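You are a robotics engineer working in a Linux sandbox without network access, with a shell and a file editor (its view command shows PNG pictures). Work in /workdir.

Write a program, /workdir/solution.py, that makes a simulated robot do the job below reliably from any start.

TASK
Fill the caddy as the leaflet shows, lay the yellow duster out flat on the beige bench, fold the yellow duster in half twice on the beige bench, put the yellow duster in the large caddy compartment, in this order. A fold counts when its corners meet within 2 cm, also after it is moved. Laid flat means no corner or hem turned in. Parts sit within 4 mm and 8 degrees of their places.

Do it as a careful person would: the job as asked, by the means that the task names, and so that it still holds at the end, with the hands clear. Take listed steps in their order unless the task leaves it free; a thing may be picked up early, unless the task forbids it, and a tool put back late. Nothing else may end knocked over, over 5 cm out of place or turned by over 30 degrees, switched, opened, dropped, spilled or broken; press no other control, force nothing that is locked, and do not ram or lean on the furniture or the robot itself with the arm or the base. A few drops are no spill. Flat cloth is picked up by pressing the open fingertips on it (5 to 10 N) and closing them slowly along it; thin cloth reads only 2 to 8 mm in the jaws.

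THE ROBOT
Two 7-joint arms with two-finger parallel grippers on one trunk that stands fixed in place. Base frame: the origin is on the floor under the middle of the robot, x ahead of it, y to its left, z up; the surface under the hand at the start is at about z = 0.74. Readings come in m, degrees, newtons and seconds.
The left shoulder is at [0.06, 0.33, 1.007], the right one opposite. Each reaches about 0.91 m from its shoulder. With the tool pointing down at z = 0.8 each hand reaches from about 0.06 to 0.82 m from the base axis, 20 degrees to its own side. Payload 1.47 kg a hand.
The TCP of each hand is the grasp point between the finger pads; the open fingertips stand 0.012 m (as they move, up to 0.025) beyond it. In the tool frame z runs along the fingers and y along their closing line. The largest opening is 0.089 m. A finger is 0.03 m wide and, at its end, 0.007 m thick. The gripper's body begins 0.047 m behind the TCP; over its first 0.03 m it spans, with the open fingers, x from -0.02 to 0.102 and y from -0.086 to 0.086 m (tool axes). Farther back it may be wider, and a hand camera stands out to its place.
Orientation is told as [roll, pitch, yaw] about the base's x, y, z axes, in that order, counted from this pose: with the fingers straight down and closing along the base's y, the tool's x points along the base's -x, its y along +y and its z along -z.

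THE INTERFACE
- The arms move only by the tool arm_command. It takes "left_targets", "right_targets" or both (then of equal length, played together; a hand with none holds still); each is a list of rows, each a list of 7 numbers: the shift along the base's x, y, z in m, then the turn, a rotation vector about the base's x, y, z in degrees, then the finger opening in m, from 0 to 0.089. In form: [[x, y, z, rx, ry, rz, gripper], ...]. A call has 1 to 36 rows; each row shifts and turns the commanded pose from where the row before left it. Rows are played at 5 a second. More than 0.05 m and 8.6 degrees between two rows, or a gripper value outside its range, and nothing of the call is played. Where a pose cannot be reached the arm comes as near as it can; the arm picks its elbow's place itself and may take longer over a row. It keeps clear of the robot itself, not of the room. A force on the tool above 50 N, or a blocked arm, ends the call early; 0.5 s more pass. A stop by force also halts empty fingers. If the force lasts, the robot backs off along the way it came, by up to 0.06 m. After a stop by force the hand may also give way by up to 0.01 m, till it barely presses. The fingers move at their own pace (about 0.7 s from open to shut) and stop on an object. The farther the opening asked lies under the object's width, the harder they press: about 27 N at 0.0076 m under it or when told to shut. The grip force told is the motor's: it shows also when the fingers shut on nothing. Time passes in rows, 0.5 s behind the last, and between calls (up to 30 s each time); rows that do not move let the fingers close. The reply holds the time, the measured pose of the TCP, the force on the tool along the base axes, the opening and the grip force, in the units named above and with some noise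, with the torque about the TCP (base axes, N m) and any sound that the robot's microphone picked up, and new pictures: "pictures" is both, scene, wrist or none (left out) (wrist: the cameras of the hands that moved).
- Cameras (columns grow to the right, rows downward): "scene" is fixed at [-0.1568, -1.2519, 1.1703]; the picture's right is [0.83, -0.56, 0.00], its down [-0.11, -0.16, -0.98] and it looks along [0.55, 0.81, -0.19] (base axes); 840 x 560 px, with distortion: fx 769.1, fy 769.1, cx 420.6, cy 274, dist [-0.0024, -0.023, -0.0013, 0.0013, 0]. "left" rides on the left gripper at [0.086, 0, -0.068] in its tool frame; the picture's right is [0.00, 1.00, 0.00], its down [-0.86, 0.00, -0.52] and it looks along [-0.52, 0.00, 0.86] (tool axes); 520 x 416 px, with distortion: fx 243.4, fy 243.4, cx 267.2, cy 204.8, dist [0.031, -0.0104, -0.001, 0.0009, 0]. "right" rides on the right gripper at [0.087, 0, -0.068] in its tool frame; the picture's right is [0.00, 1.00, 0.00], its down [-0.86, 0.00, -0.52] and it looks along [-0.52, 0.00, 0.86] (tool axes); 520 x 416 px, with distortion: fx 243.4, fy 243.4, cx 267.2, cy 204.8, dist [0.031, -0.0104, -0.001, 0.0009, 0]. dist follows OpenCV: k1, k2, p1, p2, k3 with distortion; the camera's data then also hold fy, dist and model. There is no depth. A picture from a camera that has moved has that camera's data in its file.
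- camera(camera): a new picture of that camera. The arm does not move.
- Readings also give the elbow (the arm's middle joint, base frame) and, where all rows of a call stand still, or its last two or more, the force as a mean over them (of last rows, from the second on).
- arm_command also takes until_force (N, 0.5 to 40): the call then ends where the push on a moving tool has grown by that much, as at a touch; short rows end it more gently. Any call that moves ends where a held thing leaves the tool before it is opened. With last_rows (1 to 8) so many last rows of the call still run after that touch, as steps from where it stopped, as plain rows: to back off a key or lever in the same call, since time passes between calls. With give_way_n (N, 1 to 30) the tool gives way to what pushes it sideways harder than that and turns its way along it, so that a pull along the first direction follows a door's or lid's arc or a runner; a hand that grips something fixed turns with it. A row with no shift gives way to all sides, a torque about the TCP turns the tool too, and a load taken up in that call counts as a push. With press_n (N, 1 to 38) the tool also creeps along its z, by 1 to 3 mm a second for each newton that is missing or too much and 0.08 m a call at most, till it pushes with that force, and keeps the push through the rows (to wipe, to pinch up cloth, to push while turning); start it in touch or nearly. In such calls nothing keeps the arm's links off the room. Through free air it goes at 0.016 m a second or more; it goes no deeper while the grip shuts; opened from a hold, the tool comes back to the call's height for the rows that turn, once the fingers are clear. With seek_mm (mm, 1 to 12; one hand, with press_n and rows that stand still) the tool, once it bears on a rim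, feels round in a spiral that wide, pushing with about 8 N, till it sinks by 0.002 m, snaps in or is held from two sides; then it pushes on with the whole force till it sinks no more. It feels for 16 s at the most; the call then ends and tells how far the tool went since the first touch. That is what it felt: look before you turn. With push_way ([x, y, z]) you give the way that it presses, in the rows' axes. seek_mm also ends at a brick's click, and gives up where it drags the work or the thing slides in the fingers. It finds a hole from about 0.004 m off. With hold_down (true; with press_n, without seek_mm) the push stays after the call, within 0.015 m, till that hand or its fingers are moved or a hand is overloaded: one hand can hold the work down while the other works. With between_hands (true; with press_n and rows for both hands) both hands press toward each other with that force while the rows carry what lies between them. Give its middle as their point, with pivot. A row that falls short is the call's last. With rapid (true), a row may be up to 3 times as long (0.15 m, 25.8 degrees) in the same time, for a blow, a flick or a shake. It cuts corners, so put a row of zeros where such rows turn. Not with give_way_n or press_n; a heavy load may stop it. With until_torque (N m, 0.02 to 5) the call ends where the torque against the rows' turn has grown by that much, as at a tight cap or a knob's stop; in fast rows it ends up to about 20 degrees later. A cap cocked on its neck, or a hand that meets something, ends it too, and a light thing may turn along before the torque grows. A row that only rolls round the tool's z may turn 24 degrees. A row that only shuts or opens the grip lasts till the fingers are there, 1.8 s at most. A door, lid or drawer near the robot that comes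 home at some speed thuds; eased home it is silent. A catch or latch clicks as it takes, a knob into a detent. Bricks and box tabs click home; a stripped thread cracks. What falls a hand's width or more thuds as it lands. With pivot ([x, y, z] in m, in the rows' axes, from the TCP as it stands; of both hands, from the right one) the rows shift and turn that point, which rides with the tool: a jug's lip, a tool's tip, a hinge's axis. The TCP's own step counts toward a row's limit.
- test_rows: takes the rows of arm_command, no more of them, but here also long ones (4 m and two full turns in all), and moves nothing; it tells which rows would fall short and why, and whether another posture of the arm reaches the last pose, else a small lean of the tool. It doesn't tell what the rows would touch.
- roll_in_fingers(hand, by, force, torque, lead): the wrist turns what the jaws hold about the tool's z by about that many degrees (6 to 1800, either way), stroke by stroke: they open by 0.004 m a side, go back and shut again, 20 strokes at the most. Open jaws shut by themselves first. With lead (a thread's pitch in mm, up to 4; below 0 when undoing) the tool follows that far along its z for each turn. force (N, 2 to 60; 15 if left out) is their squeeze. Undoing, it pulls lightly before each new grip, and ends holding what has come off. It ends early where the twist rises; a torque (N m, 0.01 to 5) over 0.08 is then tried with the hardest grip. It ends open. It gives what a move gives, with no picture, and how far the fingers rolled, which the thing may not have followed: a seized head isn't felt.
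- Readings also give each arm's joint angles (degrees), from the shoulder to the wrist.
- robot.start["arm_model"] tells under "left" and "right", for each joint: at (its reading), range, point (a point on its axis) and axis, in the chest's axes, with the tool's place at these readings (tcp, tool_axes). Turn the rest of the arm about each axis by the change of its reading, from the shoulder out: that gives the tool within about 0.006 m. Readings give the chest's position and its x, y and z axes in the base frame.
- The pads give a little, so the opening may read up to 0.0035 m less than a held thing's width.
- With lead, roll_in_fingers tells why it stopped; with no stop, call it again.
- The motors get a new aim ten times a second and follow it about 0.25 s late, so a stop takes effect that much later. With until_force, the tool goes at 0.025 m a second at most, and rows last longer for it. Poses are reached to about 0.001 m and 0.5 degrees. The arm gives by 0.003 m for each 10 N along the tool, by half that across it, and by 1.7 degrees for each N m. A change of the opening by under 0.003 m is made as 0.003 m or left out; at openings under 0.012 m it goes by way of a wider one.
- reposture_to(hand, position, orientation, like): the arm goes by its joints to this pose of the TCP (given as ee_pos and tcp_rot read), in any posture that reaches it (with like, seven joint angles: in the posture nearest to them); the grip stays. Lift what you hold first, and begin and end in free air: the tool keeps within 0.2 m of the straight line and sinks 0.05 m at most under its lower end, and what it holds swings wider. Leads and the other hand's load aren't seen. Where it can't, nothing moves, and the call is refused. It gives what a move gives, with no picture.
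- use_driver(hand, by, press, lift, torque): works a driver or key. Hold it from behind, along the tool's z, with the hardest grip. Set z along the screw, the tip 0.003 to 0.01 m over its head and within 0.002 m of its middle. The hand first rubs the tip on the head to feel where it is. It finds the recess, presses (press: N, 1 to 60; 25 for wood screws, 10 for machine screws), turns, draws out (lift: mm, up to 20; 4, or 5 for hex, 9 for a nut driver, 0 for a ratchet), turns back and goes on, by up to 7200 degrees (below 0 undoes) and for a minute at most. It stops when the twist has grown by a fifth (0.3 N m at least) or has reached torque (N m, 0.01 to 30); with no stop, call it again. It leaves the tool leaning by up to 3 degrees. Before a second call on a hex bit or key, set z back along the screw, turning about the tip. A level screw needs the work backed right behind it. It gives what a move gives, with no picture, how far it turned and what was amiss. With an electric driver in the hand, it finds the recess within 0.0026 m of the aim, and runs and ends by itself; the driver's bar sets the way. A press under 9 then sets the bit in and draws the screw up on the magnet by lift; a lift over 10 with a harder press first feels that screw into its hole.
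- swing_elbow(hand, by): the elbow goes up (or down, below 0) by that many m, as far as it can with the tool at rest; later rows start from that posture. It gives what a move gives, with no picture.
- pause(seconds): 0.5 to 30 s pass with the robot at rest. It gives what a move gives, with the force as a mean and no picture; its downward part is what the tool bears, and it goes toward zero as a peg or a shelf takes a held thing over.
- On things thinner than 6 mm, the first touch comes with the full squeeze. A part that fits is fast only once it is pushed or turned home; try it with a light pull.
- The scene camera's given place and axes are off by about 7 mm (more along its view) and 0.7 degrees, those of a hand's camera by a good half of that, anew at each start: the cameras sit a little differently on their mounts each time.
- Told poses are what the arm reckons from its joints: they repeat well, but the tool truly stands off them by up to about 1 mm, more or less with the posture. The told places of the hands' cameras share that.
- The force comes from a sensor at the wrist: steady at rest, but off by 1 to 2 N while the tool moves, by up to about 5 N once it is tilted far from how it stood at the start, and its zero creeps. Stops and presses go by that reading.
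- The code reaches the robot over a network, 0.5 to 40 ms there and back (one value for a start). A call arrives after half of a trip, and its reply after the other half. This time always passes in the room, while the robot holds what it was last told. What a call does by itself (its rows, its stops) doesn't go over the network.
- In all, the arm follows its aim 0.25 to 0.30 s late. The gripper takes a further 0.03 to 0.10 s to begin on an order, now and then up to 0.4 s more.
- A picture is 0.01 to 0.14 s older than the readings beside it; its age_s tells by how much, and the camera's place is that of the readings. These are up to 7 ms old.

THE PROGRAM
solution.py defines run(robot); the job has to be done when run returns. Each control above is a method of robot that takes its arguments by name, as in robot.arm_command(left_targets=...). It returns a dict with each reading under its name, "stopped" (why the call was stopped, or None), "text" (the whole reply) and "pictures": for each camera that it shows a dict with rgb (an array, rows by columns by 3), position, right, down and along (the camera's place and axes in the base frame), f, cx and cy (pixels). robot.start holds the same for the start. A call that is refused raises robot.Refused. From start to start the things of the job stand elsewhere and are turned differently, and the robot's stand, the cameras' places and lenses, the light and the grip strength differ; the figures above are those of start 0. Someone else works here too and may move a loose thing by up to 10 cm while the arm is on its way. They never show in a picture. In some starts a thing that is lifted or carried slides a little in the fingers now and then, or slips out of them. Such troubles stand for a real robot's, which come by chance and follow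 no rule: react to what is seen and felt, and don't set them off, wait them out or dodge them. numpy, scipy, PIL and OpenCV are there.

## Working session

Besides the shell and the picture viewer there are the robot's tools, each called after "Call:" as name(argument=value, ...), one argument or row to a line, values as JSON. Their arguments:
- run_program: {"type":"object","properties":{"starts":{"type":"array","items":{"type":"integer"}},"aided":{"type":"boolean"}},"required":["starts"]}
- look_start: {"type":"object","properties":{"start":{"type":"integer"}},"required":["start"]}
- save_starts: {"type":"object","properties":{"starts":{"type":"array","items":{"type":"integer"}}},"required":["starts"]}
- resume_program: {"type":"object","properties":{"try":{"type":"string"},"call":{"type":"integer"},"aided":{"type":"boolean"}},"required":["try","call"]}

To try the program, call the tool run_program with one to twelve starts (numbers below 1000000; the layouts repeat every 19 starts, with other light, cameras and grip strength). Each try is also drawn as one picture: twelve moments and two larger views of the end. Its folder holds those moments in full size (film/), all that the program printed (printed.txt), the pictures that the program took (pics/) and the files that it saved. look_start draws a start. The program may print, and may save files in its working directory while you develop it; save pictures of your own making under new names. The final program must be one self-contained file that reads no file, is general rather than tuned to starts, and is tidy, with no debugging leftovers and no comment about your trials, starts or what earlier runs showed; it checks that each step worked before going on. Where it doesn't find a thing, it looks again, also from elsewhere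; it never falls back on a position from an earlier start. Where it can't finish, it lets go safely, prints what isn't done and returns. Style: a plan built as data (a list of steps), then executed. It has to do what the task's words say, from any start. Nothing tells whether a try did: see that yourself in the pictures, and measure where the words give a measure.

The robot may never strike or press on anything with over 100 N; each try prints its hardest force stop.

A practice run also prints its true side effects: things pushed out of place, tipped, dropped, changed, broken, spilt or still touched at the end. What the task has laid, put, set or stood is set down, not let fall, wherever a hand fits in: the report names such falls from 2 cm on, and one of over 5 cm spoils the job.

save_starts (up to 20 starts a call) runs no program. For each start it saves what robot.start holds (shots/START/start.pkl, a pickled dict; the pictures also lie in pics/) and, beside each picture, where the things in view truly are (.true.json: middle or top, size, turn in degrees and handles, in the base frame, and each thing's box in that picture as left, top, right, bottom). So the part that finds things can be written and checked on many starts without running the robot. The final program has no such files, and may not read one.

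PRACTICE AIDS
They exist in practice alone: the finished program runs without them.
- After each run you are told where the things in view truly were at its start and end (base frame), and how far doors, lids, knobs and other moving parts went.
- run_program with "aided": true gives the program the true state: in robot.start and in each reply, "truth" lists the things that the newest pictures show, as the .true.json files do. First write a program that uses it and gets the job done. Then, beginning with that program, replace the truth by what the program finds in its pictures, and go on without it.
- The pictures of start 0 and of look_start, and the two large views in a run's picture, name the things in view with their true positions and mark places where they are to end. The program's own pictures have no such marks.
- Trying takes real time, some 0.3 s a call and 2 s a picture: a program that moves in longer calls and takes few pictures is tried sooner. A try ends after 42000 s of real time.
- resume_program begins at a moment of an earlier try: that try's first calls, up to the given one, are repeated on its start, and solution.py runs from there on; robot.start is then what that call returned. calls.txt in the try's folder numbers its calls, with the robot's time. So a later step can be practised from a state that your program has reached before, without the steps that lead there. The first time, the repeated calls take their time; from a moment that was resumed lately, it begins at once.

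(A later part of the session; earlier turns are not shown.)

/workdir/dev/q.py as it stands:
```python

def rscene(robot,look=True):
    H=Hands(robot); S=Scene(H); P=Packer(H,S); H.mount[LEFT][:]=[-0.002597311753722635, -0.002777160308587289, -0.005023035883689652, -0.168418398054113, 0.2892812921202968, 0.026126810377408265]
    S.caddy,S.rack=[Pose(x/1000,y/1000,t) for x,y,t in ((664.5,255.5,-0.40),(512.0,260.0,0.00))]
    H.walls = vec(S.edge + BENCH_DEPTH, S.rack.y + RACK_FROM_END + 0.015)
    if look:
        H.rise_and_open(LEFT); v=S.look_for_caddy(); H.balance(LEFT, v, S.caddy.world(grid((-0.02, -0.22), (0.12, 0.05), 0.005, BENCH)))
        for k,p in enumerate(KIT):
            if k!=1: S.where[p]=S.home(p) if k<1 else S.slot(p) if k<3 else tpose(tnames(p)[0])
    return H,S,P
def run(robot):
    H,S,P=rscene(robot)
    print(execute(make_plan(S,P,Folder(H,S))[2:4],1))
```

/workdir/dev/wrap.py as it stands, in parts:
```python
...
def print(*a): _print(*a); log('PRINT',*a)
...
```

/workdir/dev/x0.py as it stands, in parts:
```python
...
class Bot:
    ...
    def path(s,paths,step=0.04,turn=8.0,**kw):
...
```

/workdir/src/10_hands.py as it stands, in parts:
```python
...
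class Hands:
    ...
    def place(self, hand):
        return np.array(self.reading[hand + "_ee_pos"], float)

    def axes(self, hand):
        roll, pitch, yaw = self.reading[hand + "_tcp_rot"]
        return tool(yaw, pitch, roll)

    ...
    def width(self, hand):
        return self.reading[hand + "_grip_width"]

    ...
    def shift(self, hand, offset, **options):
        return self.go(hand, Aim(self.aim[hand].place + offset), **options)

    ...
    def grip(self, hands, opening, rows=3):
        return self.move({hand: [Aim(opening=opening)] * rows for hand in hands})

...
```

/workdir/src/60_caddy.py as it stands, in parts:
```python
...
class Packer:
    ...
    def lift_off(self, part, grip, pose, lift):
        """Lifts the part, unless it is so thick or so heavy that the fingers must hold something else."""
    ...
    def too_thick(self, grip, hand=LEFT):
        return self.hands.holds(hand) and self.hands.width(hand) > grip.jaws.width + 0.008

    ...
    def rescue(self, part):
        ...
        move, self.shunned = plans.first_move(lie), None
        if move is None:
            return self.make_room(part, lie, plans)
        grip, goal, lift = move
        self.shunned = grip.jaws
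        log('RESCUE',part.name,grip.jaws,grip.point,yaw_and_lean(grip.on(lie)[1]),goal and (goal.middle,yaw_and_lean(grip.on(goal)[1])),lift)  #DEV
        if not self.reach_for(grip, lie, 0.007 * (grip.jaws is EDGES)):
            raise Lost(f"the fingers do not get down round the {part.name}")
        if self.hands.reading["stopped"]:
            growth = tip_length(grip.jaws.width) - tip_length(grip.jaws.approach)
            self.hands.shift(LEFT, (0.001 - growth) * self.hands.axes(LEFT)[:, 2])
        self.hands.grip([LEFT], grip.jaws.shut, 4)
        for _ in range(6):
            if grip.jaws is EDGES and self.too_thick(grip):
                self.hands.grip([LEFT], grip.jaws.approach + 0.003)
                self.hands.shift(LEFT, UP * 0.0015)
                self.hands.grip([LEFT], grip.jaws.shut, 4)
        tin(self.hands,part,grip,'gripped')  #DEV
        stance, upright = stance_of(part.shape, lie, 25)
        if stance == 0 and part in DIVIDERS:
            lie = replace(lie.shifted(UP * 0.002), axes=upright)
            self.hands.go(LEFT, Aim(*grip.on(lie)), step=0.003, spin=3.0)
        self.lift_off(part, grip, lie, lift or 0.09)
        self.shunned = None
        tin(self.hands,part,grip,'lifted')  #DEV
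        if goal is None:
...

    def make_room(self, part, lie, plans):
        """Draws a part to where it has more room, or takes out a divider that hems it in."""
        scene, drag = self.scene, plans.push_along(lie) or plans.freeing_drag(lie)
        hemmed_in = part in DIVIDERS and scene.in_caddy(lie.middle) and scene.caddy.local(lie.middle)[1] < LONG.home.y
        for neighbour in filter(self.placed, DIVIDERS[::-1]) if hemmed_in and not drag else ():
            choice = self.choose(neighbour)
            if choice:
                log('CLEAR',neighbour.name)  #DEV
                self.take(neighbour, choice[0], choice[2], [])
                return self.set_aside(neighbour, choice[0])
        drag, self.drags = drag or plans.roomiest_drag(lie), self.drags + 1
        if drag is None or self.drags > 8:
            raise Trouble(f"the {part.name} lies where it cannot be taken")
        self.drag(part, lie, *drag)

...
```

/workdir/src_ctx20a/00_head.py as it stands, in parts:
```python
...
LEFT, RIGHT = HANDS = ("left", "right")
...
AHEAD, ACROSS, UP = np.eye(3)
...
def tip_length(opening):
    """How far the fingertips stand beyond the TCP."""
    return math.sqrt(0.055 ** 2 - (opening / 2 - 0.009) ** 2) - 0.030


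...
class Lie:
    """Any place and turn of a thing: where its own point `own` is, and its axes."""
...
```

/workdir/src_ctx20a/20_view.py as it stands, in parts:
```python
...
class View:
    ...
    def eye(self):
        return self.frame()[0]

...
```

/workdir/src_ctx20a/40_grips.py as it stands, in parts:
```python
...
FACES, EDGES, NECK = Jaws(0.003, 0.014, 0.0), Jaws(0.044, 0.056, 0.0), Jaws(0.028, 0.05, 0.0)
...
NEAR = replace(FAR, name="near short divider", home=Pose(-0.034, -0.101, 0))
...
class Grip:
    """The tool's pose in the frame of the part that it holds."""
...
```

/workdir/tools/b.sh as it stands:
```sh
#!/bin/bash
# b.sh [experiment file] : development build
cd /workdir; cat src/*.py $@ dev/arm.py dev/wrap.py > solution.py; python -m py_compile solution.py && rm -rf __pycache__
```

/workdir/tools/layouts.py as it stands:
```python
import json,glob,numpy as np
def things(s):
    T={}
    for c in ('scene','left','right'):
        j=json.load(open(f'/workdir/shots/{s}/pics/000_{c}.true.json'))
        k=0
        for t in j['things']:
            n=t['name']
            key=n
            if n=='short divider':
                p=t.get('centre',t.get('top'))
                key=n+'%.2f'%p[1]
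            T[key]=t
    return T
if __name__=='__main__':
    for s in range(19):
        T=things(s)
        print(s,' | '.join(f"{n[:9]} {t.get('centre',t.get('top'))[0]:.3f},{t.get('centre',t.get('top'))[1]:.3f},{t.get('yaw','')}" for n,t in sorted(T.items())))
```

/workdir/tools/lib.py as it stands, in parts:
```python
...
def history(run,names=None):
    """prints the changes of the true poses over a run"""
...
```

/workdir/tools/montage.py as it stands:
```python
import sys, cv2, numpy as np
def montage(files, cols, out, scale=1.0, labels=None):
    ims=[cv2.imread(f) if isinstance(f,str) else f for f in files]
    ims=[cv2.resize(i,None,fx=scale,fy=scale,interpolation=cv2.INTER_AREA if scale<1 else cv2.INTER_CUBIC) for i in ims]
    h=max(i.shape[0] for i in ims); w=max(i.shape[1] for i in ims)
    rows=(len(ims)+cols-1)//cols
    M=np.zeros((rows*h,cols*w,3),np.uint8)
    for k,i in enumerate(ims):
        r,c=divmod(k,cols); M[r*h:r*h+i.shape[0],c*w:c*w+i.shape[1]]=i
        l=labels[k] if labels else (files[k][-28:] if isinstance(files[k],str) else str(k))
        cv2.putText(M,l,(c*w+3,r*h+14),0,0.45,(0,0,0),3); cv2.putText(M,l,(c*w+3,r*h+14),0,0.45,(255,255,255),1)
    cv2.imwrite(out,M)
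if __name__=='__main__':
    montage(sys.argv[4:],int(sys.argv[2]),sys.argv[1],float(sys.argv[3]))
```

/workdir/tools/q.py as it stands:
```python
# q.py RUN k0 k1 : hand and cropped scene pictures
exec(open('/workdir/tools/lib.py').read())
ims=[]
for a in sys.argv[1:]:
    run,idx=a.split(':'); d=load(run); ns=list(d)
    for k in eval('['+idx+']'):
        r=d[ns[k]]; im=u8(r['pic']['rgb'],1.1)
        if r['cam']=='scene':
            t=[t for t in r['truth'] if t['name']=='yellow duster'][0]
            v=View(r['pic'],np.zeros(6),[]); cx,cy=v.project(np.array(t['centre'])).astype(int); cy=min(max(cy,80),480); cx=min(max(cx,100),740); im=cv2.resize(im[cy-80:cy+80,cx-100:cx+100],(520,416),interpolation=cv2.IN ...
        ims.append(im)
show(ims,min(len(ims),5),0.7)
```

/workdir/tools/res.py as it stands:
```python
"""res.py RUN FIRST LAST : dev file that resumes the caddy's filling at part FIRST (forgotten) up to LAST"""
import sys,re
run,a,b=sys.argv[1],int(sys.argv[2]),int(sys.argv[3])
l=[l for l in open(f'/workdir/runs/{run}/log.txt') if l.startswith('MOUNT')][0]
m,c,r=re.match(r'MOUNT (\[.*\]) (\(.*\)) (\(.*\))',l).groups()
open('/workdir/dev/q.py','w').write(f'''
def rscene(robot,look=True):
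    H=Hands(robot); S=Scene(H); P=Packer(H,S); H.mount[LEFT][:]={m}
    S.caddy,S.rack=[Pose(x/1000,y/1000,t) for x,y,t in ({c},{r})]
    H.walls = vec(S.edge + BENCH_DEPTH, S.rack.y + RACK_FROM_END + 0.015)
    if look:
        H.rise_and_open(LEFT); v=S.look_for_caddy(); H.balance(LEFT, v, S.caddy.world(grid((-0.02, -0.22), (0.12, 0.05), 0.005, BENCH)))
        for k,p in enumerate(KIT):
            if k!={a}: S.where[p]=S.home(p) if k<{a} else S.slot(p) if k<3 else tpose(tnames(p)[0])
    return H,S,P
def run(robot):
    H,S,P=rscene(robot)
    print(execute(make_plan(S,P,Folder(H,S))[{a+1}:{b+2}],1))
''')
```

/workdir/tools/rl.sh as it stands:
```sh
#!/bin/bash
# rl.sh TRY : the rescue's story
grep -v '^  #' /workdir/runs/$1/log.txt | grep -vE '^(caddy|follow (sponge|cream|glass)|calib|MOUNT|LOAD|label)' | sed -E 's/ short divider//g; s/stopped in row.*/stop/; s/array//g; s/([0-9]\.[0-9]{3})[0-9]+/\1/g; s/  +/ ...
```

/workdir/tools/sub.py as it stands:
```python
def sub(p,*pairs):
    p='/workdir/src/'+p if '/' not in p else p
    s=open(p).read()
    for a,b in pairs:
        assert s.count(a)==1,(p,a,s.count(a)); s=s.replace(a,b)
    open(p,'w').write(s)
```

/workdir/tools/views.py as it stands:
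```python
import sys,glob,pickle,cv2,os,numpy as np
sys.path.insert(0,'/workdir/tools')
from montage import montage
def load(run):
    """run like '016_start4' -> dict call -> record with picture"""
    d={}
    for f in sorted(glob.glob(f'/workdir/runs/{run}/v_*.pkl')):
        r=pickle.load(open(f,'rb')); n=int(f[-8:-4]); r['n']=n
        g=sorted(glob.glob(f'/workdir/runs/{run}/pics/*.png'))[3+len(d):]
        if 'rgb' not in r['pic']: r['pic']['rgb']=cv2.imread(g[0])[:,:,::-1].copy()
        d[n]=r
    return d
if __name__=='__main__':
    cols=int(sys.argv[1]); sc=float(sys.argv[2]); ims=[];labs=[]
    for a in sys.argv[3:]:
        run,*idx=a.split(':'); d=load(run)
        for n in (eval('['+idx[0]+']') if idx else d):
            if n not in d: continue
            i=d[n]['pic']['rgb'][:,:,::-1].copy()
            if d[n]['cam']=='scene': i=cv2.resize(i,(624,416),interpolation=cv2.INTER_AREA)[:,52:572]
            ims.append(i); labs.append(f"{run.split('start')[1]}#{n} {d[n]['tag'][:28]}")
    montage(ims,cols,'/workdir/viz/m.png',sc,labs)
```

Call:
run_program(
  starts=[590,591,592,594,595,598,622,624,625,599],
  aided=true,
)

```text
start 590: the program ran to its end; ended at 408 s after 221 calls; force stops 0; side effects: none; picture: runs/129_start590/film.png
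truly, at the start (base frame, m): caddy middle [0.52, 0.41, 0.765], turned -90.0 degrees; long divider middle [0.344, 0.41, 0.765], turned -90.0 degrees; short divider middle [0.379, 0.476, 0.765], turned -90.0 degrees; short divider middle [0.379, 0.344, 0.765], turned -90.0 degrees; glass spray bottle middle [0.267, 0.348, 0.816], turned -33.0 degrees; cream cleaner bottle middle [0.356, 0.6, 0.811], turned -24.0 degrees; pink sponge middle [0.293, 0.475, 0.77], turned -78.0 degrees; yellow duster middle [0.482, -0.068, 0.754], its own corners [[0.515, 0.018, 0.741], [0.594, -0.031, 0.745], [0.425, -0.221, 0.741], [0.361, 0.003, 0.741]], 40% lying open; beige bench top [0.53, -0.28, 0.74], turned -90.0 degrees; large caddy compartment top [0.52, 0.464, 0.743], turned -90.0 degrees; leaflet middle [0.734, 0.41, 0.873], turned -90.0 degrees
truly, at the end (base frame, m): caddy middle [0.52, 0.41, 0.765], turned -90.0 degrees; long divider middle [0.344, 0.41, 0.765], turned -90.0 degrees; short divider middle [0.379, 0.476, 0.765], turned -90.0 degrees; short divider middle [0.379, 0.344, 0.765], turned -90.0 degrees; glass spray bottle middle [0.267, 0.348, 0.816], turned -33.0 degrees; cream cleaner bottle middle [0.356, 0.6, 0.811], turned -24.0 degrees; pink sponge middle [0.293, 0.475, 0.77], turned -78.0 degrees; yellow duster middle [0.52, 0.469, 0.748], its own corners [[0.441, 0.534, 0.745], [0.447, 0.527, 0.752], [0.446, 0.54, 0.75], [0.443, 0.532, 0.75]], 27% lying open; beige bench top [0.53, -0.28, 0.74], turned -90.0 degrees; large caddy compartment top [0.52, 0.464, 0.743], turned -90.0 degrees; leaflet middle [0.734, 0.41, 0.873], turned -90.0 degrees
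[]

start 591: the program ran to its end; ended at 461 s after 249 calls; force stops 0; side effects: none; picture: runs/129_start591/film.png
truly, at the start (base frame, m): caddy middle [0.67, 0.46, 0.765], turned -90.0 degrees; long divider middle [0.494, 0.46, 0.765], turned -90.0 degrees; short divider middle [0.529, 0.526, 0.765], turned -90.0 degrees; short divider middle [0.529, 0.394, 0.765], turned -90.0 degrees; glass spray bottle middle [0.426, 0.305, 0.816], turned 151.0 degrees; cream cleaner bottle middle [0.434, 0.617, 0.811], turned 155.0 degrees; pink sponge middle [0.424, 0.471, 0.77], turned -117.0 degrees; yellow duster middle [0.633, 0.038, 0.753], its own corners [[0.687, 0.105, 0.741], [0.752, 0.04, 0.741], [0.507, 0.006, 0.741], [0.592, 0.151, 0.741]], 39% lying open; beige bench top [0.68, -0.23, 0.74], turned -90.0 degrees; large caddy compartment top [0.67, 0.514, 0.743], turned -90.0 degrees
truly, at the end (base frame, m): caddy middle [0.67, 0.46, 0.765], turned -90.0 degrees; long divider middle [0.494, 0.46, 0.765], turned -90.0 degrees; short divider middle [0.529, 0.526, 0.765], turned -90.0 degrees; short divider middle [0.529, 0.394, 0.765], turned -90.0 degrees; glass spray bottle middle [0.426, 0.305, 0.816], turned 151.0 degrees; cream cleaner bottle middle [0.434, 0.617, 0.811], turned 155.0 degrees; pink sponge middle [0.424, 0.471, 0.77], turned -117.0 degrees; yellow duster middle [0.676, 0.517, 0.748], its own corners [[0.6, 0.584, 0.745], [0.602, 0.587, 0.747], [0.603, 0.589, 0.749], [0.605, 0.583, 0.752]], 27% lying open; beige bench top [0.68, -0.23, 0.74], turned -90.0 degrees; large caddy compartment top [0.67, 0.514, 0.743], turned -90.0 degrees; leaflet middle [0.89, 0.447, 0.873], turned -91.0 degrees
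[]

start 592: the program ran to its end; ended at 338 s after 194 calls; force stops 0; side effects: none; picture: runs/129_start592/film.png
truly, at the start (base frame, m): caddy middle [0.561, 0.49, 0.765], turned -89.0 degrees; long divider middle [0.394, 0.46, 0.765], turned -90.0 degrees; short divider middle [0.429, 0.526, 0.765], turned -90.0 degrees; short divider middle [0.429, 0.394, 0.765], turned -90.0 degrees; glass spray bottle middle [0.333, 0.311, 0.816], turned -95.0 degrees; cream cleaner bottle middle [0.34, 0.668, 0.811], turned 144.0 degrees; pink sponge middle [0.332, 0.466, 0.77], turned -115.0 degrees; yellow duster middle [0.487, 0.067, 0.755], its own corners [[0.545, 0.135, 0.741], [0.602, 0.048, 0.741], [0.378, 0.067, 0.741], [0.434, 0.191, 0.741]], 37% lying open; beige bench top [0.58, -0.23, 0.74], turned -90.0 degrees; large caddy compartment top [0.56, 0.544, 0.743], turned -89.0 degrees
truly, at the end (base frame, m): caddy middle [0.561, 0.49, 0.765], turned -89.0 degrees; long divider middle [0.394, 0.46, 0.765], turned -90.0 degrees; short divider middle [0.429, 0.526, 0.765], turned -90.0 degrees; short divider middle [0.429, 0.394, 0.765], turned -90.0 degrees; glass spray bottle middle [0.333, 0.311, 0.816], turned -95.0 degrees; cream cleaner bottle middle [0.34, 0.668, 0.811], turned 144.0 degrees; pink sponge middle [0.332, 0.466, 0.77], turned -115.0 degrees; yellow duster middle [0.554, 0.545, 0.748], its own corners [[0.478, 0.613, 0.747], [0.485, 0.618, 0.747], [0.485, 0.613, 0.749], [0.48, 0.608, 0.745]], 27% lying open; beige bench top [0.58, -0.23, 0.74], turned -90.0 degrees; large caddy compartment top [0.56, 0.544, 0.743], turned -89.0 degrees; leaflet middle [0.789, 0.489, 0.873], turned -88.0 degrees
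[]

start 594: the program ran to its end; ended at 400 s after 219 calls; force stops 0; side effects: none; picture: runs/129_start594/film.png
truly, at the start (base frame, m): caddy middle [0.708, 0.44, 0.765], turned -89.0 degrees; long divider middle [0.544, 0.41, 0.765], turned -90.0 degrees; short divider middle [0.579, 0.476, 0.765], turned -90.0 degrees; short divider middle [0.579, 0.344, 0.765], turned -90.0 degrees; glass spray bottle middle [0.477, 0.217, 0.816], turned 55.0 degrees; cream cleaner bottle middle [0.463, 0.535, 0.811], turned -171.0 degrees; pink sponge middle [0.485, 0.324, 0.77], turned -73.0 degrees; yellow duster middle [0.657, -0.018, 0.756], its own corners [[0.739, 0.042, 0.741], [0.768, -0.059, 0.741], [0.52, -0.044, 0.741], [0.643, 0.101, 0.741]], 40% lying open; beige bench top [0.73, -0.28, 0.74], turned -90.0 degrees; large caddy compartment top [0.708, 0.494, 0.743], turned -89.0 degrees
truly, at the end (base frame, m): caddy middle [0.708, 0.44, 0.765], turned -89.0 degrees; long divider middle [0.544, 0.41, 0.765], turned -90.0 degrees; short divider middle [0.579, 0.476, 0.765], turned -90.0 degrees; short divider middle [0.579, 0.344, 0.765], turned -90.0 degrees; glass spray bottle middle [0.477, 0.217, 0.816], turned 55.0 degrees; cream cleaner bottle middle [0.463, 0.535, 0.811], turned -171.0 degrees; pink sponge middle [0.485, 0.324, 0.77], turned -73.0 degrees; yellow duster middle [0.701, 0.5, 0.748], its own corners [[0.626, 0.568, 0.745], [0.628, 0.56, 0.752], [0.628, 0.566, 0.749], [0.626, 0.566, 0.747]], 27% lying open; beige bench top [0.73, -0.28, 0.74], turned -90.0 degrees; large caddy compartment top [0.708, 0.494, 0.743], turned -89.0 degrees; leaflet middle [0.93, 0.401, 0.873], turned -89.0 degrees
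[]

start 595: the program ran to its end; ended at 1102 s after 591 calls; force stops 2, the hardest at 59 N; side effects: kit spray is still touched; picture: runs/129_start595/film.png
truly, at the start (base frame, m): caddy middle [0.516, 0.277, 0.765], turned -91.0 degrees; long divider middle [0.344, 0.31, 0.765], turned -90.0 degrees; short divider middle [0.379, 0.376, 0.765], turned -90.0 degrees; short divider middle [0.379, 0.244, 0.765], turned -90.0 degrees; glass spray bottle middle [0.266, 0.065, 0.816], turned 151.0 degrees; cream cleaner bottle middle [0.266, 0.286, 0.811], turned 172.0 degrees; pink sponge middle [0.302, 0.515, 0.77], turned 37.0 degrees; yellow duster middle [0.484, -0.109, 0.755], its own corners [[0.541, -0.049, 0.743], [0.599, -0.139, 0.741], [0.389, -0.112, 0.741], [0.429, 0.029, 0.741]], 41% lying open; beige bench top [0.53, -0.38, 0.74], turned -90.0 degrees; large caddy compartment top [0.516, 0.331, 0.743], turned -91.0 degrees; leaflet middle [0.734, 0.31, 0.873], turned -90.0 degrees
truly, at the end (base frame, m): caddy middle [0.516, 0.277, 0.765], turned -91.0 degrees; long divider middle [0.344, 0.31, 0.765], turned -90.0 degrees; short divider middle [0.379, 0.376, 0.765], turned -90.0 degrees; short divider middle [0.379, 0.244, 0.765], turned -90.0 degrees; glass spray bottle middle [0.151, 0.087, 0.773], turned 138.0 degrees; cream cleaner bottle middle [0.266, 0.286, 0.811], turned 172.0 degrees; pink sponge middle [0.302, 0.515, 0.77], turned 37.0 degrees; yellow duster middle [0.266, 0.024, 0.745], its own corners [[0.233, 0.099, 0.745], [0.227, 0.098, 0.741], [0.196, 0.086, 0.774], [0.233, 0.084, 0.755]], 28% lying open; beige bench top [0.53, -0.38, 0.74], turned -90.0 degrees; large caddy compartment top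 [0.516, 0.331, 0.743], turned -91.0 degrees
Could not put the duster in the large compartment: the duster did not slide to the bench's edge.
Could not put the duster in the large compartment: the duster did not slide to the bench's edge.
['put the duster in the large compartment']

start 598: the program ran to its end; ended at 463 s after 249 calls; force stops 0; side effects: none; picture: runs/129_start598/film.png
truly, at the start (base frame, m): caddy middle [0.562, 0.346, 0.765], turned -89.0 degrees; long divider middle [0.394, 0.36, 0.765], turned -90.0 degrees; short divider middle [0.429, 0.426, 0.765], turned -90.0 degrees; short divider middle [0.429, 0.294, 0.765], turned -90.0 degrees; glass spray bottle middle [0.318, 0.144, 0.816], turned 154.0 degrees; cream cleaner bottle middle [0.401, 0.561, 0.811], turned 145.0 degrees; pink sponge middle [0.344, 0.295, 0.77], turned -81.0 degrees; yellow duster middle [0.504, -0.068, 0.756], its own corners [[0.578, -0.021, 0.741], [0.619, -0.115, 0.741], [0.399, -0.081, 0.741], [0.487, 0.032, 0.741]], 36% lying open; beige bench top [0.58, -0.33, 0.74], turned -90.0 degrees; large caddy compartment top [0.561, 0.4, 0.743], turned -89.0 degrees
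truly, at the end (base frame, m): caddy middle [0.562, 0.346, 0.765], turned -89.0 degrees; long divider middle [0.394, 0.36, 0.765], turned -90.0 degrees; short divider middle [0.429, 0.426, 0.765], turned -90.0 degrees; short divider middle [0.429, 0.294, 0.765], turned -90.0 degrees; glass spray bottle middle [0.318, 0.144, 0.816], turned 154.0 degrees; cream cleaner bottle middle [0.401, 0.561, 0.811], turned 145.0 degrees; pink sponge middle [0.344, 0.295, 0.77], turned -81.0 degrees; yellow duster middle [0.565, 0.404, 0.748], its own corners [[0.494, 0.472, 0.747], [0.496, 0.476, 0.748], [0.495, 0.472, 0.751], [0.493, 0.475, 0.745]], 27% lying open; beige bench top [0.58, -0.33, 0.74], turned -90.0 degrees; large caddy compartment top [0.561, 0.4, 0.743], turned -89.0 degrees; leaflet middle [0.784, 0.344, 0.873], turned -91.0 degrees
[]

start 622: the program ran to its end; ended at 400 s after 221 calls; force stops 0; side effects: none; picture: runs/129_start622/film.png
truly, at the start (base frame, m): caddy middle [0.52, 0.46, 0.765], turned -90.0 degrees; long divider middle [0.344, 0.46, 0.765], turned -90.0 degrees; short divider middle [0.379, 0.526, 0.765], turned -90.0 degrees; short divider middle [0.379, 0.394, 0.765], turned -90.0 degrees; glass spray bottle middle [0.273, 0.223, 0.816], turned -165.0 degrees; cream cleaner bottle middle [0.338, 0.665, 0.811], turned -159.0 degrees; pink sponge middle [0.282, 0.423, 0.77], turned 104.0 degrees; yellow duster middle [0.482, 0.012, 0.755], its own corners [[0.55, 0.06, 0.743], [0.588, -0.022, 0.741], [0.362, -0.095, 0.744], [0.442, 0.159, 0.741]], 44% lying open; beige bench top [0.53, -0.23, 0.74], turned -90.0 degrees; large caddy compartment top [0.52, 0.514, 0.743], turned -90.0 degrees
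truly, at the end (base frame, m): caddy middle [0.52, 0.46, 0.765], turned -90.0 degrees; long divider middle [0.344, 0.46, 0.765], turned -90.0 degrees; short divider middle [0.379, 0.526, 0.765], turned -90.0 degrees; short divider middle [0.379, 0.394, 0.765], turned -90.0 degrees; glass spray bottle middle [0.273, 0.223, 0.816], turned -165.0 degrees; cream cleaner bottle middle [0.338, 0.665, 0.811], turned -159.0 degrees; pink sponge middle [0.282, 0.423, 0.77], turned 104.0 degrees; yellow duster middle [0.519, 0.518, 0.748], its own corners [[0.439, 0.584, 0.745], [0.445, 0.576, 0.75], [0.445, 0.583, 0.748], [0.441, 0.58, 0.747]], 27% lying open; beige bench top [0.53, -0.23, 0.74], turned -90.0 degrees; large caddy compartment top [0.52, 0.514, 0.743], turned -90.0 degrees; leaflet middle [0.734, 0.46, 0.873], turned -90.0 degrees
[]

start 624: the program ran to its end; ended at 408 s after 222 calls; force stops 0; side effects: none; picture: runs/129_start624/film.png
truly, at the start (base frame, m): caddy middle [0.52, 0.51, 0.765], turned -90.0 degrees; long divider middle [0.344, 0.51, 0.765], turned -90.0 degrees; short divider middle [0.379, 0.576, 0.765], turned -90.0 degrees; short divider middle [0.379, 0.444, 0.765], turned -90.0 degrees; glass spray bottle middle [0.271, 0.252, 0.816], turned 86.0 degrees; cream cleaner bottle middle [0.278, 0.668, 0.811], turned -139.0 degrees; pink sponge middle [0.374, 0.703, 0.77], turned 97.0 degrees; yellow duster middle [0.469, 0.072, 0.756], its own corners [[0.544, 0.152, 0.741], [0.591, 0.053, 0.741], [0.354, 0.055, 0.743], [0.439, 0.182, 0.741]], 38% lying open; beige bench top [0.53, -0.18, 0.74], turned -90.0 degrees; large caddy compartment top [0.52, 0.564, 0.743], turned -90.0 degrees
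truly, at the end (base frame, m): caddy middle [0.52, 0.51, 0.765], turned -90.0 degrees; long divider middle [0.344, 0.51, 0.765], turned -90.0 degrees; short divider middle [0.379, 0.576, 0.765], turned -90.0 degrees; short divider middle [0.379, 0.444, 0.765], turned -90.0 degrees; glass spray bottle middle [0.271, 0.252, 0.816], turned 86.0 degrees; cream cleaner bottle middle [0.278, 0.668, 0.811], turned -139.0 degrees; pink sponge middle [0.374, 0.703, 0.77], turned 97.0 degrees; yellow duster middle [0.523, 0.567, 0.748], its own corners [[0.448, 0.637, 0.745], [0.454, 0.631, 0.751], [0.452, 0.638, 0.749], [0.449, 0.633, 0.747]], 27% lying open; beige bench top [0.53, -0.18, 0.74], turned -90.0 degrees; large caddy compartment top [0.52, 0.564, 0.743], turned -90.0 degrees; leaflet middle [0.734, 0.51, 0.873], turned -90.0 degrees; folded blue t-shirt middle [0.38, -0.86, 0.771], turned -89.0 degrees; folded blue t-shirt middle [0.39, -0.855, 0.75], turned -91.0 degrees
[]

start 625: the program ran to its end; ended at 405 s after 222 calls; force stops 0; side effects: none; picture: runs/129_start625/film.png
truly, at the start (base frame, m): caddy middle [0.513, 0.381, 0.765], turned -91.0 degrees; long divider middle [0.344, 0.36, 0.765], turned -90.0 degrees; short divider middle [0.379, 0.426, 0.765], turned -90.0 degrees; short divider middle [0.379, 0.294, 0.765], turned -90.0 degrees; glass spray bottle middle [0.29, 0.2, 0.816], turned 93.0 degrees; cream cleaner bottle middle [0.281, 0.456, 0.811], turned 11.0 degrees; pink sponge middle [0.293, 0.306, 0.77], turned -90.0 degrees; yellow duster middle [0.421, -0.046, 0.754], its own corners [[0.487, 0.004, 0.741], [0.531, -0.066, 0.748], [0.316, -0.07, 0.741], [0.348, 0.083, 0.741]], 41% lying open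; beige bench top [0.53, -0.33, 0.74], turned -90.0 degrees; large caddy compartment top [0.514, 0.435, 0.743], turned -91.0 degrees; leaflet middle [0.736, 0.365, 0.873], turned -90.0 degrees
truly, at the end (base frame, m): caddy middle [0.513, 0.381, 0.765], turned -91.0 degrees; long divider middle [0.344, 0.36, 0.765], turned -90.0 degrees; short divider middle [0.379, 0.426, 0.765], turned -90.0 degrees; short divider middle [0.379, 0.294, 0.765], turned -90.0 degrees; glass spray bottle middle [0.29, 0.2, 0.816], turned 93.0 degrees; cream cleaner bottle middle [0.281, 0.456, 0.811], turned 11.0 degrees; pink sponge middle [0.293, 0.306, 0.77], turned -90.0 degrees; yellow duster middle [0.511, 0.438, 0.748], its own corners [[0.432, 0.505, 0.745], [0.439, 0.5, 0.751], [0.439, 0.505, 0.747], [0.435, 0.502, 0.747]], 27% lying open; beige bench top [0.53, -0.33, 0.74], turned -90.0 degrees; large caddy compartment top [0.514, 0.435, 0.743], turned -91.0 degrees; leaflet middle [0.736, 0.365, 0.873], turned -90.0 degrees
[]

start 599: the program ran to its end; ended at 336 s after 192 calls; force stops 0; side effects: none; picture: runs/129_start599/film.png
truly, at the start (base frame, m): caddy middle [0.712, 0.426, 0.765], turned -92.0 degrees; long divider middle [0.544, 0.41, 0.765], turned -90.0 degrees; short divider middle [0.579, 0.476, 0.765], turned -90.0 degrees; short divider middle [0.579, 0.344, 0.765], turned -90.0 degrees; glass spray bottle middle [0.473, 0.32, 0.816], turned 35.0 degrees; cream cleaner bottle middle [0.522, 0.608, 0.811], turned 111.0 degrees; pink sponge middle [0.476, 0.415, 0.77], turned -88.0 degrees; yellow duster middle [0.682, -0.03, 0.755], its own corners [[0.761, 0.038, 0.741], [0.803, -0.065, 0.741], [0.58, -0.041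, 0.741], [0.642, 0.094, 0.741]], 40% lying open; beige bench top [0.73, -0.28, 0.74], turned -90.0 degrees; large caddy compartment top [0.714, 0.48, 0.743], turned -92.0 degrees
truly, at the end (base frame, m): caddy middle [0.712, 0.426, 0.765], turned -92.0 degrees; long divider middle [0.544, 0.41, 0.765], turned -90.0 degrees; short divider middle [0.579, 0.476, 0.765], turned -90.0 degrees; short divider middle [0.579, 0.344, 0.765], turned -90.0 degrees; glass spray bottle middle [0.473, 0.32, 0.816], turned 35.0 degrees; cream cleaner bottle middle [0.522, 0.608, 0.811], turned 111.0 degrees; pink sponge middle [0.476, 0.415, 0.77], turned -88.0 degrees; yellow duster middle [0.715, 0.484, 0.748], its own corners [[0.648, 0.562, 0.746], [0.652, 0.559, 0.748], [0.648, 0.556, 0.75], [0.647, 0.558, 0.745]], 27% lying open; beige bench top [0.73, -0.28, 0.74], turned -90.0 degrees; large caddy compartment top [0.714, 0.48, 0.743], turned -92.0 degrees; leaflet middle [0.939, 0.393, 0.873], turned -90.0 degrees
[]
```

```bash
cd /workdir && for d in runs/129_*; do echo "$(basename $d) pairs $(grep -c '^PAIR' $d/log.txt) $(grep '^HALVE' $d/log.txt | cut -c1-45| head -1) | $(grep 'PEEK halved' $d/log.txt | cut -c13-70 | head -1) | $(grep 'PEEK quartered' $d/log.txt | cut -c35-65 | head -1) | $(grep -c 'out of reach\|fell short' $d/log.txt)"; done; grep -n "passed its limit\|blocked" runs/129_start595/log.txt | cut -c1-260 | head -4; python - <<'E'
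import sys; sys.path.insert(0,'tools')
from lib import *
history('129_start595',['glass spray bottle'])
E
```

```text
129_start590 pairs 2 HALVE (-0.065, 0.155) 24 0 [0, 0] {'left': (0 | open 0.51 top 0.748 gaps [305, 4, 303, 9, 308, 300] [[0, 1 | gaps [12, 12, 7, 6, 7, 6] [[2,  | 0
129_start591 pairs 3 HALVE (-0.065, 0.155) 0 0 [0, 0] {'left': (0. | open 0.51 top 0.751 gaps [10, 301, 6, 303, 302, 302] [[0,  |  gaps [3, 5, 6, 9, 7, 7] [[-1,  | 1
129_start592 pairs 1 HALVE (-0.065, 0.155) 0 0 [0, 0] {'left': (0. | open 0.51 top 0.747 gaps [300, 3, 295, 8, 302, 293] [[-3,  |  gaps [4, 5, 8, 8, 5, 11] [[1,  | 0
129_start594 pairs 2 HALVE (-0.065, 0.155) 0 0 [0, 0] {'left': (0. | open 0.52 top 0.75 gaps [304, 7, 297, 3, 299, 302] [[-1, 1 | gaps [17, 10, 6, 3, 8, 15] [[4, | 0
129_start595 pairs 7 HALVE (-0.05, 0.155) 24 0 [0, 0] {'left': (0. | open 0.52 top 0.745 gaps [304, 5, 300, 7, 307, 297] [[-1,  |  gaps [10, 9, 7, 6, 4, 5] [[3,  | 1
129_start598 pairs 3 HALVE (-0.065, 0.155) 16 0 [0, 0] {'left': (0 | open 0.52 top 0.748 gaps [296, 2, 303, 5, 298, 301] [[1, 1 |  gaps [6, 3, 8, 5, 6, 7] [[-2,  | 0
129_start599 pairs 1 HALVE (-0.065, 0.155) 0 0 [0, 0] {'left': (0. | open 0.52 top 0.747 gaps [301, 4, 300, 6, 305, 296] [[-3,  |  gaps [4, 3, 6, 5, 7, 4] [[4, - | 0
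129_start622 pairs 2 HALVE (-0.065, 0.155) 16 0 [0, 0] {'left': (0 | open 0.52 top 0.746 gaps [304, 2, 298, 6, 304, 298] [[2, 1 | gaps [12, 8, 3, 6, 5, 7] [[5, - | 0
129_start624 pairs 2 HALVE (-0.065, 0.155) 8 0 [0, 0] {'left': (0. | open 0.51 top 0.745 gaps [306, 5, 303, 5, 308, 301] [[1, 1 |  gaps [12, 8, 7, 5, 8, 8] [[4,  | 0
129_start625 pairs 2 HALVE (-0.05, 0.155) 24 0 [0, 0] {'left': (0. | open 0.51 top 0.748 gaps [304, 2, 298, 7, 303, 299] [[-1,  | gaps [9, 6, 4, 4, 4, 6] [[3, -2 | 0
300:  #243 455s/780 open_out<spread<execute l:[ 0.3494 -0.0784 1.0074] [ -5.8  1.6 -88.5] F[-0.7 -1.7 -0.3] T[-0.16 0.08 0.03] w0.0023 j[44, 9, 10, 99, 2, 77, 145] r:[ 0.2641 -0.1924 1.0033] [  7.2  2.7 -138.6] F[ 0.2 2.9 -0.3] T[ 0.02 -0.18 0.05] w0.0031 j[31
645:  #529 1016s/1957 take_side<stow<execute l:[0.2348 0.0381 0.7885] [-28.4  0.8 89.8] F[ 1.4 -1.2 2.3] T[0.18 0.13 0.09] w0.0889 j[62, -4, 5, 159, -65, 28, 36] head pan, tilt: [1.1, 58.4] stops so far: 2, the hardest at 59 N stopped in row 7 (left hand): the
670:  #550 1046s/1993 take_side<stow<execute l:[0.2386 0.0418 0.7703] [-28.8  0.4 90.2] F[ 0.4 -1.2 1. ] T[0.17 0.09 0.1 ] w0.0884 j[60, 0, 5, 158, -72, 27, 43] head pan, tilt: [1.1, 58.4] stops so far: 3, the hardest at 59 N stopped in row 7 (left hand): the 
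4 look_from<look_for_caddy glass spray bottle [0.266, 0.065, 0.816] 151.0 0
185 look_from<see<bring_to_e glass spray bottle [0.225, 0.068, 0.816] 155.0 0
257 look_from<see<spread glass spray bottle [0.15, 0.067, 0.771] 133.0 62
269 unmoved<pinch<open_out glass spray bottle [0.15, 0.067, 0.771] 133.0 61
284 look_from<see<spread glass spray bottle [0.15, 0.067, 0.771] 134.0 60
290 look_from<see<spread glass spray bottle [0.15, 0.067, 0.771] 135.0 60
293 look_from<see<spread glass spray bottle [0.15, 0.067, 0.771] 134.0 60
311 look_from<see<spread glass spray bottle [0.15, 0.067, 0.772] 135.0 60
338 look_from<see<spread glass spray bottle [0.15, 0.067, 0.772] 135.0 59
469 look_from<see<bring_to_e glass spray bottle [0.15, 0.067, 0.772] 136.0 60
472 look_from<see<bring_to_e glass spray bottle [0.15, 0.067, 0.772] 135.0 60
492 look_from<see<bring_to_e glass spray bottle [0.15, 0.067, 0.772] 136.0 60
521 look_from<see<bring_to_e glass spray bottle [0.15, 0.067, 0.772] 135.0 60
536 look_from<see<take_side glass spray bottle [0.15, 0.068, 0.771] 135.0 60
557 look_from<see<take_side glass spray bottle [0.151, 0.087, 0.774] 139.0 55
560 look_from<see<take_side glass spray bottle [0.151, 0.087, 0.774] 138.0 56
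563 look_from<see<take_side glass spray bottle [0.151, 0.087, 0.773] 139.0 56
566 look_from<see<take_side glass spray bottle [0.151, 0.087, 0.773] 138.0 56
```

```bash
cd /workdir && grep -h "out of reach\|fell short" runs/129_start591/log.txt runs/129_start595/log.txt | cut -c1-620; python tools/res.py 120_start605 2 2 && tools/b.sh dev/q.py
```

```text
  #94 180s/303 reposture<travel<pinch r:[0.4597 0.1045 0.9543] [  0.1  -0.1 -177.6] F[-0.1 0.  0.4] T[-0.01 -0.03 0.01] w0.0601 j[29, 26, 23, 87, -11, 70, 52] right hand out of reach, approached as far as the arm can: row 10 (row 10: the arm would meet the other arm; short by 0.004 m and 0.0 degrees)
  #251 473s/851 rise<rise_and_open<see l:[ 0.5553 -0.2162 0.9392] [ -0.5  8.2 128.7] F[ 0.2 -0.3 0.1] T[0.05 0.03 0.01] w0.0603 j[48, 68, 0, 18, 0, 86, -3] left hand out of reach, approached as far as the arm can: row 4 (row 4: the arm is stretched; short by 0.011 m and 0.0 degrees) head pan, tilt: [1.1, 58.4] stops so far: 1, the hardest at 59 N
```

Call:
resume_program(
  try="120_start605",
  call=399,
  aided=true,
)

```text
start 605: the program ran to its end; ended at 825 s after 113 calls; force stops 0; side effects: none; picture: runs/130_start605/film.png
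truly, at the start (base frame, m): caddy middle [0.52, 0.51, 0.765], turned -90.0 degrees; long divider middle [0.344, 0.51, 0.765], turned -90.0 degrees; short divider middle [0.379, 0.576, 0.765], turned -90.0 degrees; short divider middle [0.379, 0.444, 0.765], turned -90.0 degrees; glass spray bottle middle [0.271, 0.252, 0.816], turned 86.0 degrees; cream cleaner bottle middle [0.278, 0.668, 0.811], turned -139.0 degrees; pink sponge middle [0.374, 0.703, 0.77], turned 97.0 degrees; yellow duster middle [0.469, 0.072, 0.756], its own corners [[0.544, 0.152, 0.741], [0.591, 0.053, 0.741], [0.354, 0.055, 0.743], [0.44, 0.182, 0.741]], 38% lying open; beige bench top [0.53, -0.18, 0.74], turned -90.0 degrees; large caddy compartment top [0.52, 0.564, 0.743], turned -90.0 degrees
truly, at the end (base frame, m): caddy middle [0.526, 0.509, 0.765], turned -89.0 degrees; long divider middle [0.526, 0.463, 0.766], turned 0.0 degrees; short divider middle [0.493, 0.408, 0.766], turned -89.0 degrees; short divider middle [0.561, 0.409, 0.766], turned 91.0 degrees; glass spray bottle middle [0.271, 0.252, 0.816], turned 86.0 degrees; cream cleaner bottle middle [0.278, 0.668, 0.811], turned -139.0 degrees; pink sponge middle [0.374, 0.703, 0.77], turned 97.0 degrees; yellow duster middle [0.469, 0.072, 0.756], its own corners [[0.544, 0.152, 0.741], [0.591, 0.053, 0.741], [0.354, 0.055, 0.743], [0.44, 0.182, 0.741]], 38% lying open; beige bench top [0.53, -0.18, 0.74], turned -90.0 degrees; large caddy compartment top [0.525, 0.563, 0.743], turned -89.0 degrees; leaflet middle [0.734, 0.51, 0.873], turned -90.0 degrees; folded blue t-shirt middle [0.38, -0.86, 0.771], turned -89.0 degrees; folded blue t-shirt middle [0.39, -0.856, 0.75], turned -91.0 degrees
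[]
```

```bash
cd /workdir && tools/rl.sh 130_start605 | head -30 | cut -c1-140; grep -n "rescue<fit\|lift_off" runs/130_start605/log.txt | grep -v camera | cut -c1-150 | head -24; sed -n '/#88 /,/#100 /p' runs/129_start591/log.txt | cut -c1-330
```

```text
STEP put the near in its place
follow near 6 0.19 (376.2,579.1,1.04) (-15.2,-0.9,-0.04)
LOCATE 200 1.0 [0.361 0.579 0.755 ] 95
LOCATE 377 1.0 [0.361 0.578 0.755] 89
STUDY near at [0.362 0.579 0.756] err [0.7 0.9 0.6] tilt 89/90
DRAG near [-0.004 0.015 0. ] (1.094e-15, ([-0., 0., 0.]))
REACH -0.008 stop
LOCATE 180 1.0 [0.358 0.591 0.756 ] 90
STUDY near at [0.359 0.591 0.756] err [0.6 1. 1. ] tilt 90/90
RESCUE near J(0.044) [0.026 0.017 0.765 ] (-89.313, ([14.998, 0.179, 0. ])) None 0.0
REACH -0.003 stop
INHAND near gripped [-1.1 -0.1 -2.2] yaw -134 tilt 90 w 0.044 24.9 BIG
INHAND near lifted [-1. -0. -2.2] yaw -90 tilt 90 w 0.044 25.0 BIG
CUT -34.1 -1.0 -13.3 20.8
INHAND near handed [-0.3 0.5 0.9] yaw 0 tilt 45 w 0.002 21.6 BIG
DOWN near (0.0,0.0,0.00) 0.001 [0.04, -0.01, -0.03]
INHAND near down [ 0.1 -0.1 0.8] yaw 0 tilt 0 w 0.002 22.3 
follow near 3 1.0 (493.1,408.1,0.78) (-0.1,-0.1,0.22)
SITS near (-0.4,0.1,0.26) true (-0.8,0.6,0.00)
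PRINT []
82:  #65 755s/91 reach_for<rescue<fit l:[0.3588 0.61  0.7789] [ 0.  14.8 -89.3] F[-0.5 -0.2 0.7] T[ 0.07 -0.01 -0.03] w0.0555 j[-40, 7, -3, 148, -36, 
84:  #66 755s/91 rescue<fit<execute l:[0.3589 0.61  0.7789] [ 0.  14.8 -89.3] F[-0.2 -0.2 0.1] T[ 0.07 0.  -0.04] w0.0555 j[-39, 7, -3, 148, -36, 19, 
85:  #67 757s/94 grip<rescue<fit l:[0.3588 0.6096 0.7806] [ 0.1 14.9 -89.3] F[ 0.6 -0.8 2.4] T[ 0.06 0.06 -0.01] w0.044 j[-39, 7, -3, 148, -36, 19, 81
88:  #69 759s/97 lift_off<rescue<fit l:[0.3592 0.61  0.8095] [ 0.1 14.9 -89.3] F[-0.4 -0.4 -0.7] T[ 0.12 -0.04 -0.04] w0.044 j[-39, 1, -2, 148, -29, 2
90:  #70 760s/98 lift_off<rescue<fit l:[0.3578 0.6085 0.8716] [ 0.  14.9 -89.4] F[ 0.3 -0.2 -0.6] T[ 0.08 0.05 -0.01] w0.044 j[-38, -9, -2, 146, -21, 
  #88 camera left look_from<see<spread
  #89 169s/293 reposture<travel<look_from l:[0.4786 0.0111 1.0714] [ 0. -0.1 -5.1] F[-0.4 0.2 0.1] T[-0.02 -0.05 0. ] w0.0889 j[32, 10, 5, 88, -1, 82, -147]
  #90 170s/294 wait<look_from<see l:[0.4787 0.0111 1.0714] [ 0. -0.1 -5.1] F[-0.5 0.1 0.3] T[-0.01 -0.07 -0.01] w0.0889 j[33, 10, 5, 88, -1, 82, -147]
  #91 camera left look_from<see<spread
SEE 0.863 0.0061 [306. 267. 305. 238.] curl 10 blunt 3.6 ruf 5 open 0.86 top 0.759 gaps [236, 301, 183, 308, 355, 382] at [0.58  0.024] z [0, 6, 2, 0]
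CURL [0, 0, 0, 10] ([0, 0, 2, 6], 0.86)
PAIR 0.02 0.205 1 (0, 180) c0:55 c3:55
  #92 175s/298 reposture<travel<pinch l:[0.6987 0.1115 0.9543] [  0.1  -0.1 -179.7] F[-0.4 0.1 0. ] T[-0.01 -0.05 0. ] w0.0889 j[20, 47, -2, 51, 2, 83, 18]
REFUSED it found no way there; nothing moved [-30. -18.  -2. 120.  -0.  78. -31.] [48. 24.  0. 87. -0. 69. 45.]
  #93 177s/300 reposture<travel<pinch r:[ 0.55  -0.2604 1.0248] [  0.2  0. -179. ] F[0. 0.3 0.7] T[-0.04 -0.01 0. ] w0.0601 j[0, 3, 8, 104, -1, 73, 8]
REFUSED it found no way there; nothing moved [  0.   3.   8. 104.  -1.  73.   8.] [48. 24.  0. 87. -0. 69. 45.]
  #94 180s/303 reposture<travel<pinch r:[0.4597 0.1045 0.9543] [  0.1  -0.1 -177.6] F[-0.1 0.  0.4] T[-0.01 -0.03 0.01] w0.0601 j[29, 26, 23, 87, -11, 70, 52] right hand out of reach, approached as far as the arm can: row 10 (row 10: the arm would meet the other arm; short by 0.004 m and 0.0 degrees)
  #95 camera left unmoved<pinch<open_out
  #96 183s/306 pinch<open_out<spread l:[0.6804 0.1111 0.7684] [  0.1  -0.1 -179.8] F[-0.3 0.4 0.3] T[-0.05 -0.05 0. ] w0.0406 j[21, 50, -2, 75, 2, 54, 19] r:[0.4768 0.1095 0.7689] [ -0.1  0. -177.6] F[-0.3 -0.1 0.2] T[ 0.01 -0.04 0.01] w0.0402 j[32, 42, 18, 93, -16, 47, 54]
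  #97 190s/333 pinch<open_out<spread l:[0.6825 0.1091 0.7664] [ 0.3  0.4 179.9] F[-0.7 -0.5 7.1] T[-0.12 -0.04 0. ] w0.0027 j[21, 51, -2, 75, 2, 54, 18] r:[0.4783 0.1105 0.766 ] [ -0.2  0.4 -177.7] F[ 0.3 -1.  6.6] T[-0.09 -0.02 0.02] w0.0023 j[32, 42, 18, 93, -17, 47, 54]
PINCH [0.0027, 0.0023] [array([ 1.4, -1.9, -2. ]), array([ 1.8,  2. , -2.4])]
  #98 194s/349 open_out<spread<execute l:[0.458 0.1036 1.0555] [ -0.3 -0.2 -90.1] F[-0.4 -2.1 -0.3] T[-0.1 -0.06 -0.01] w0.0027 j[37, -4, -7, 107, 0, 77, 120] r:[ 0.4589 -0.1029 1.0571] [ 0.  -0.4 -89.9] F[-0.1 2.8 0. ] T[ 0.01 -0.03 -0.02] w0.0023 j[7, -4, 22, 106, 1, 78, -62]
  #99 195s/354 stretch<open_out<spread l:[0.4591 0.104 1.0561] [ -0.3 -0.4 -89.8] F[-0.7 -2.  0.1] T[-0.09 -0.1  0. ] w0.0027 j[37, -4, -7, 107, 0, 77, 120] r:[ 0.4582 -0.103  1.057 ] [ 0.  -0.4 -90. ] F[-0.2 2.4 0.2] T[ 0.03 -0.04 -0.03] w0.0023 j[7, -4, 22, 107, 1, 78, -61] stopped in row 3 (left hand): the force on the tool c
  #100 196s/357 stretch<open_out<spread l:[0.4587 0.1034 1.0561] [ -0.3 -0.3 -89.8] F[-0.6 0.  0.1] T[-0.06 -0.07 0. ] w0.0027 j[37, -4, -7, 107, 0, 77, 120] r:[ 0.4586 -0.1014 1.0567] [ 0.  -0.5 -90.1] F[-0.1 0.7 0.3] T[-0.05 -0.01 -0.01] w0.0023 j[7, -4, 22, 106, 1, 78, -61]
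```

```bash
cd /workdir && python - <<'E'
import sys; sys.path.insert(0,'tools')
from sub import sub
sub('60_caddy.py',('''        if self.hands.reading["stopped"]:
            growth = tip_length(grip.jaws.width) - tip_length(grip.jaws.approach)
            self.hands.shift(LEFT, (0.001 - growth) * self.hands.axes(LEFT)[:, 2])
        self.hands.grip([LEFT], grip.jaws.shut, 4)
        for _ in range(6):
            if grip.jaws is EDGES and self.too_thick(grip):
                self.hands.grip([LEFT], grip.jaws.approach + 0.003)
                self.hands.shift(LEFT, UP * 0.0015)
                self.hands.grip([LEFT], grip.jaws.shut, 4)
''','''        self.close_on_fallen(grip)
'''),('''    def make_room(self''','''    def close_on_fallen(self, grip):
        """Shuts the fingers clear of the ground; if they catch what a divider lies on, they try a little higher."""
        hands = self.hands
        if hands.reading["stopped"]:
            growth = tip_length(grip.jaws.width) - tip_length(grip.jaws.approach)
            hands.shift(LEFT, (0.001 - growth) * hands.axes(LEFT)[:, 2])
        for _ in range(7):
            hands.grip([LEFT], grip.jaws.shut, 4)
            if grip.jaws is not EDGES or not self.too_thick(grip):
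                return
            hands.grip([LEFT], grip.jaws.approach + 0.003)
            hands.shift(LEFT, UP * 0.0015)

    def make_room(self'''))
E
cat > dev/t.py <<'E'
def run(robot):
    H,S,P=rscene(robot,False); H.aim[LEFT].opening=0.056
    lie=Lie(H.place(LEFT),np.eye(3),NEAR.shape.middle); grip=Grip(NEAR.shape.middle,H.axes(LEFT),EDGES)
    P.close_on_fallen(grip); print(H.place(LEFT),H.width(LEFT))
    P.lift_off(NEAR,grip,lie,0.09); print(H.place(LEFT),H.width(LEFT))
E
tools/b.sh dev/q.py dev/t.py
```

```text
(no output)
```

Call:
resume_program(
  try="120_start605",
  call=418,
  aided=true,
)

```text
start 605: the program ran to its end; ended at 696 s after 9 calls; force stops 0; side effects: kit short is still touched; picture: runs/131_start605/film.png
truly, at the start (base frame, m): caddy middle [0.52, 0.51, 0.765], turned -90.0 degrees; long divider middle [0.344, 0.51, 0.765], turned -90.0 degrees; short divider middle [0.379, 0.576, 0.765], turned -90.0 degrees; short divider middle [0.379, 0.444, 0.765], turned -90.0 degrees; glass spray bottle middle [0.271, 0.252, 0.816], turned 86.0 degrees; cream cleaner bottle middle [0.278, 0.668, 0.811], turned -139.0 degrees; pink sponge middle [0.374, 0.703, 0.77], turned 97.0 degrees; yellow duster middle [0.469, 0.072, 0.756], its own corners [[0.544, 0.152, 0.741], [0.591, 0.053, 0.741], [0.354, 0.055, 0.743], [0.44, 0.182, 0.741]], 38% lying open; beige bench top [0.53, -0.18, 0.74], turned -90.0 degrees; large caddy compartment top [0.52, 0.564, 0.743], turned -90.0 degrees
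truly, at the end (base frame, m): caddy middle [0.526, 0.509, 0.765], turned -89.0 degrees; long divider middle [0.526, 0.463, 0.766], turned 0.0 degrees; short divider middle [0.361, 0.578, 0.841], turned -88.0 degrees; short divider middle [0.561, 0.409, 0.766], turned 91.0 degrees; glass spray bottle middle [0.271, 0.252, 0.816], turned 86.0 degrees; cream cleaner bottle middle [0.278, 0.668, 0.811], turned -139.0 degrees; pink sponge middle [0.374, 0.703, 0.77], turned 97.0 degrees; yellow duster middle [0.469, 0.072, 0.756], its own corners [[0.544, 0.152, 0.741], [0.591, 0.053, 0.741], [0.354, 0.055, 0.743], [0.44, 0.182, 0.741]], 38% lying open; beige bench top [0.53, -0.18, 0.74], turned -90.0 degrees; large caddy compartment top [0.525, 0.563, 0.743], turned -89.0 degrees; leaflet middle [0.734, 0.51, 0.873], turned -90.0 degrees; folded blue t-shirt middle [0.38, -0.86, 0.771], turned -89.0 degrees; folded blue t-shirt middle [0.39, -0.856, 0.75], turned -91.0 degrees
[0.362  0.6096 0.7796] 0.0505
[0.3607 0.6094 0.8657] 0.044
```

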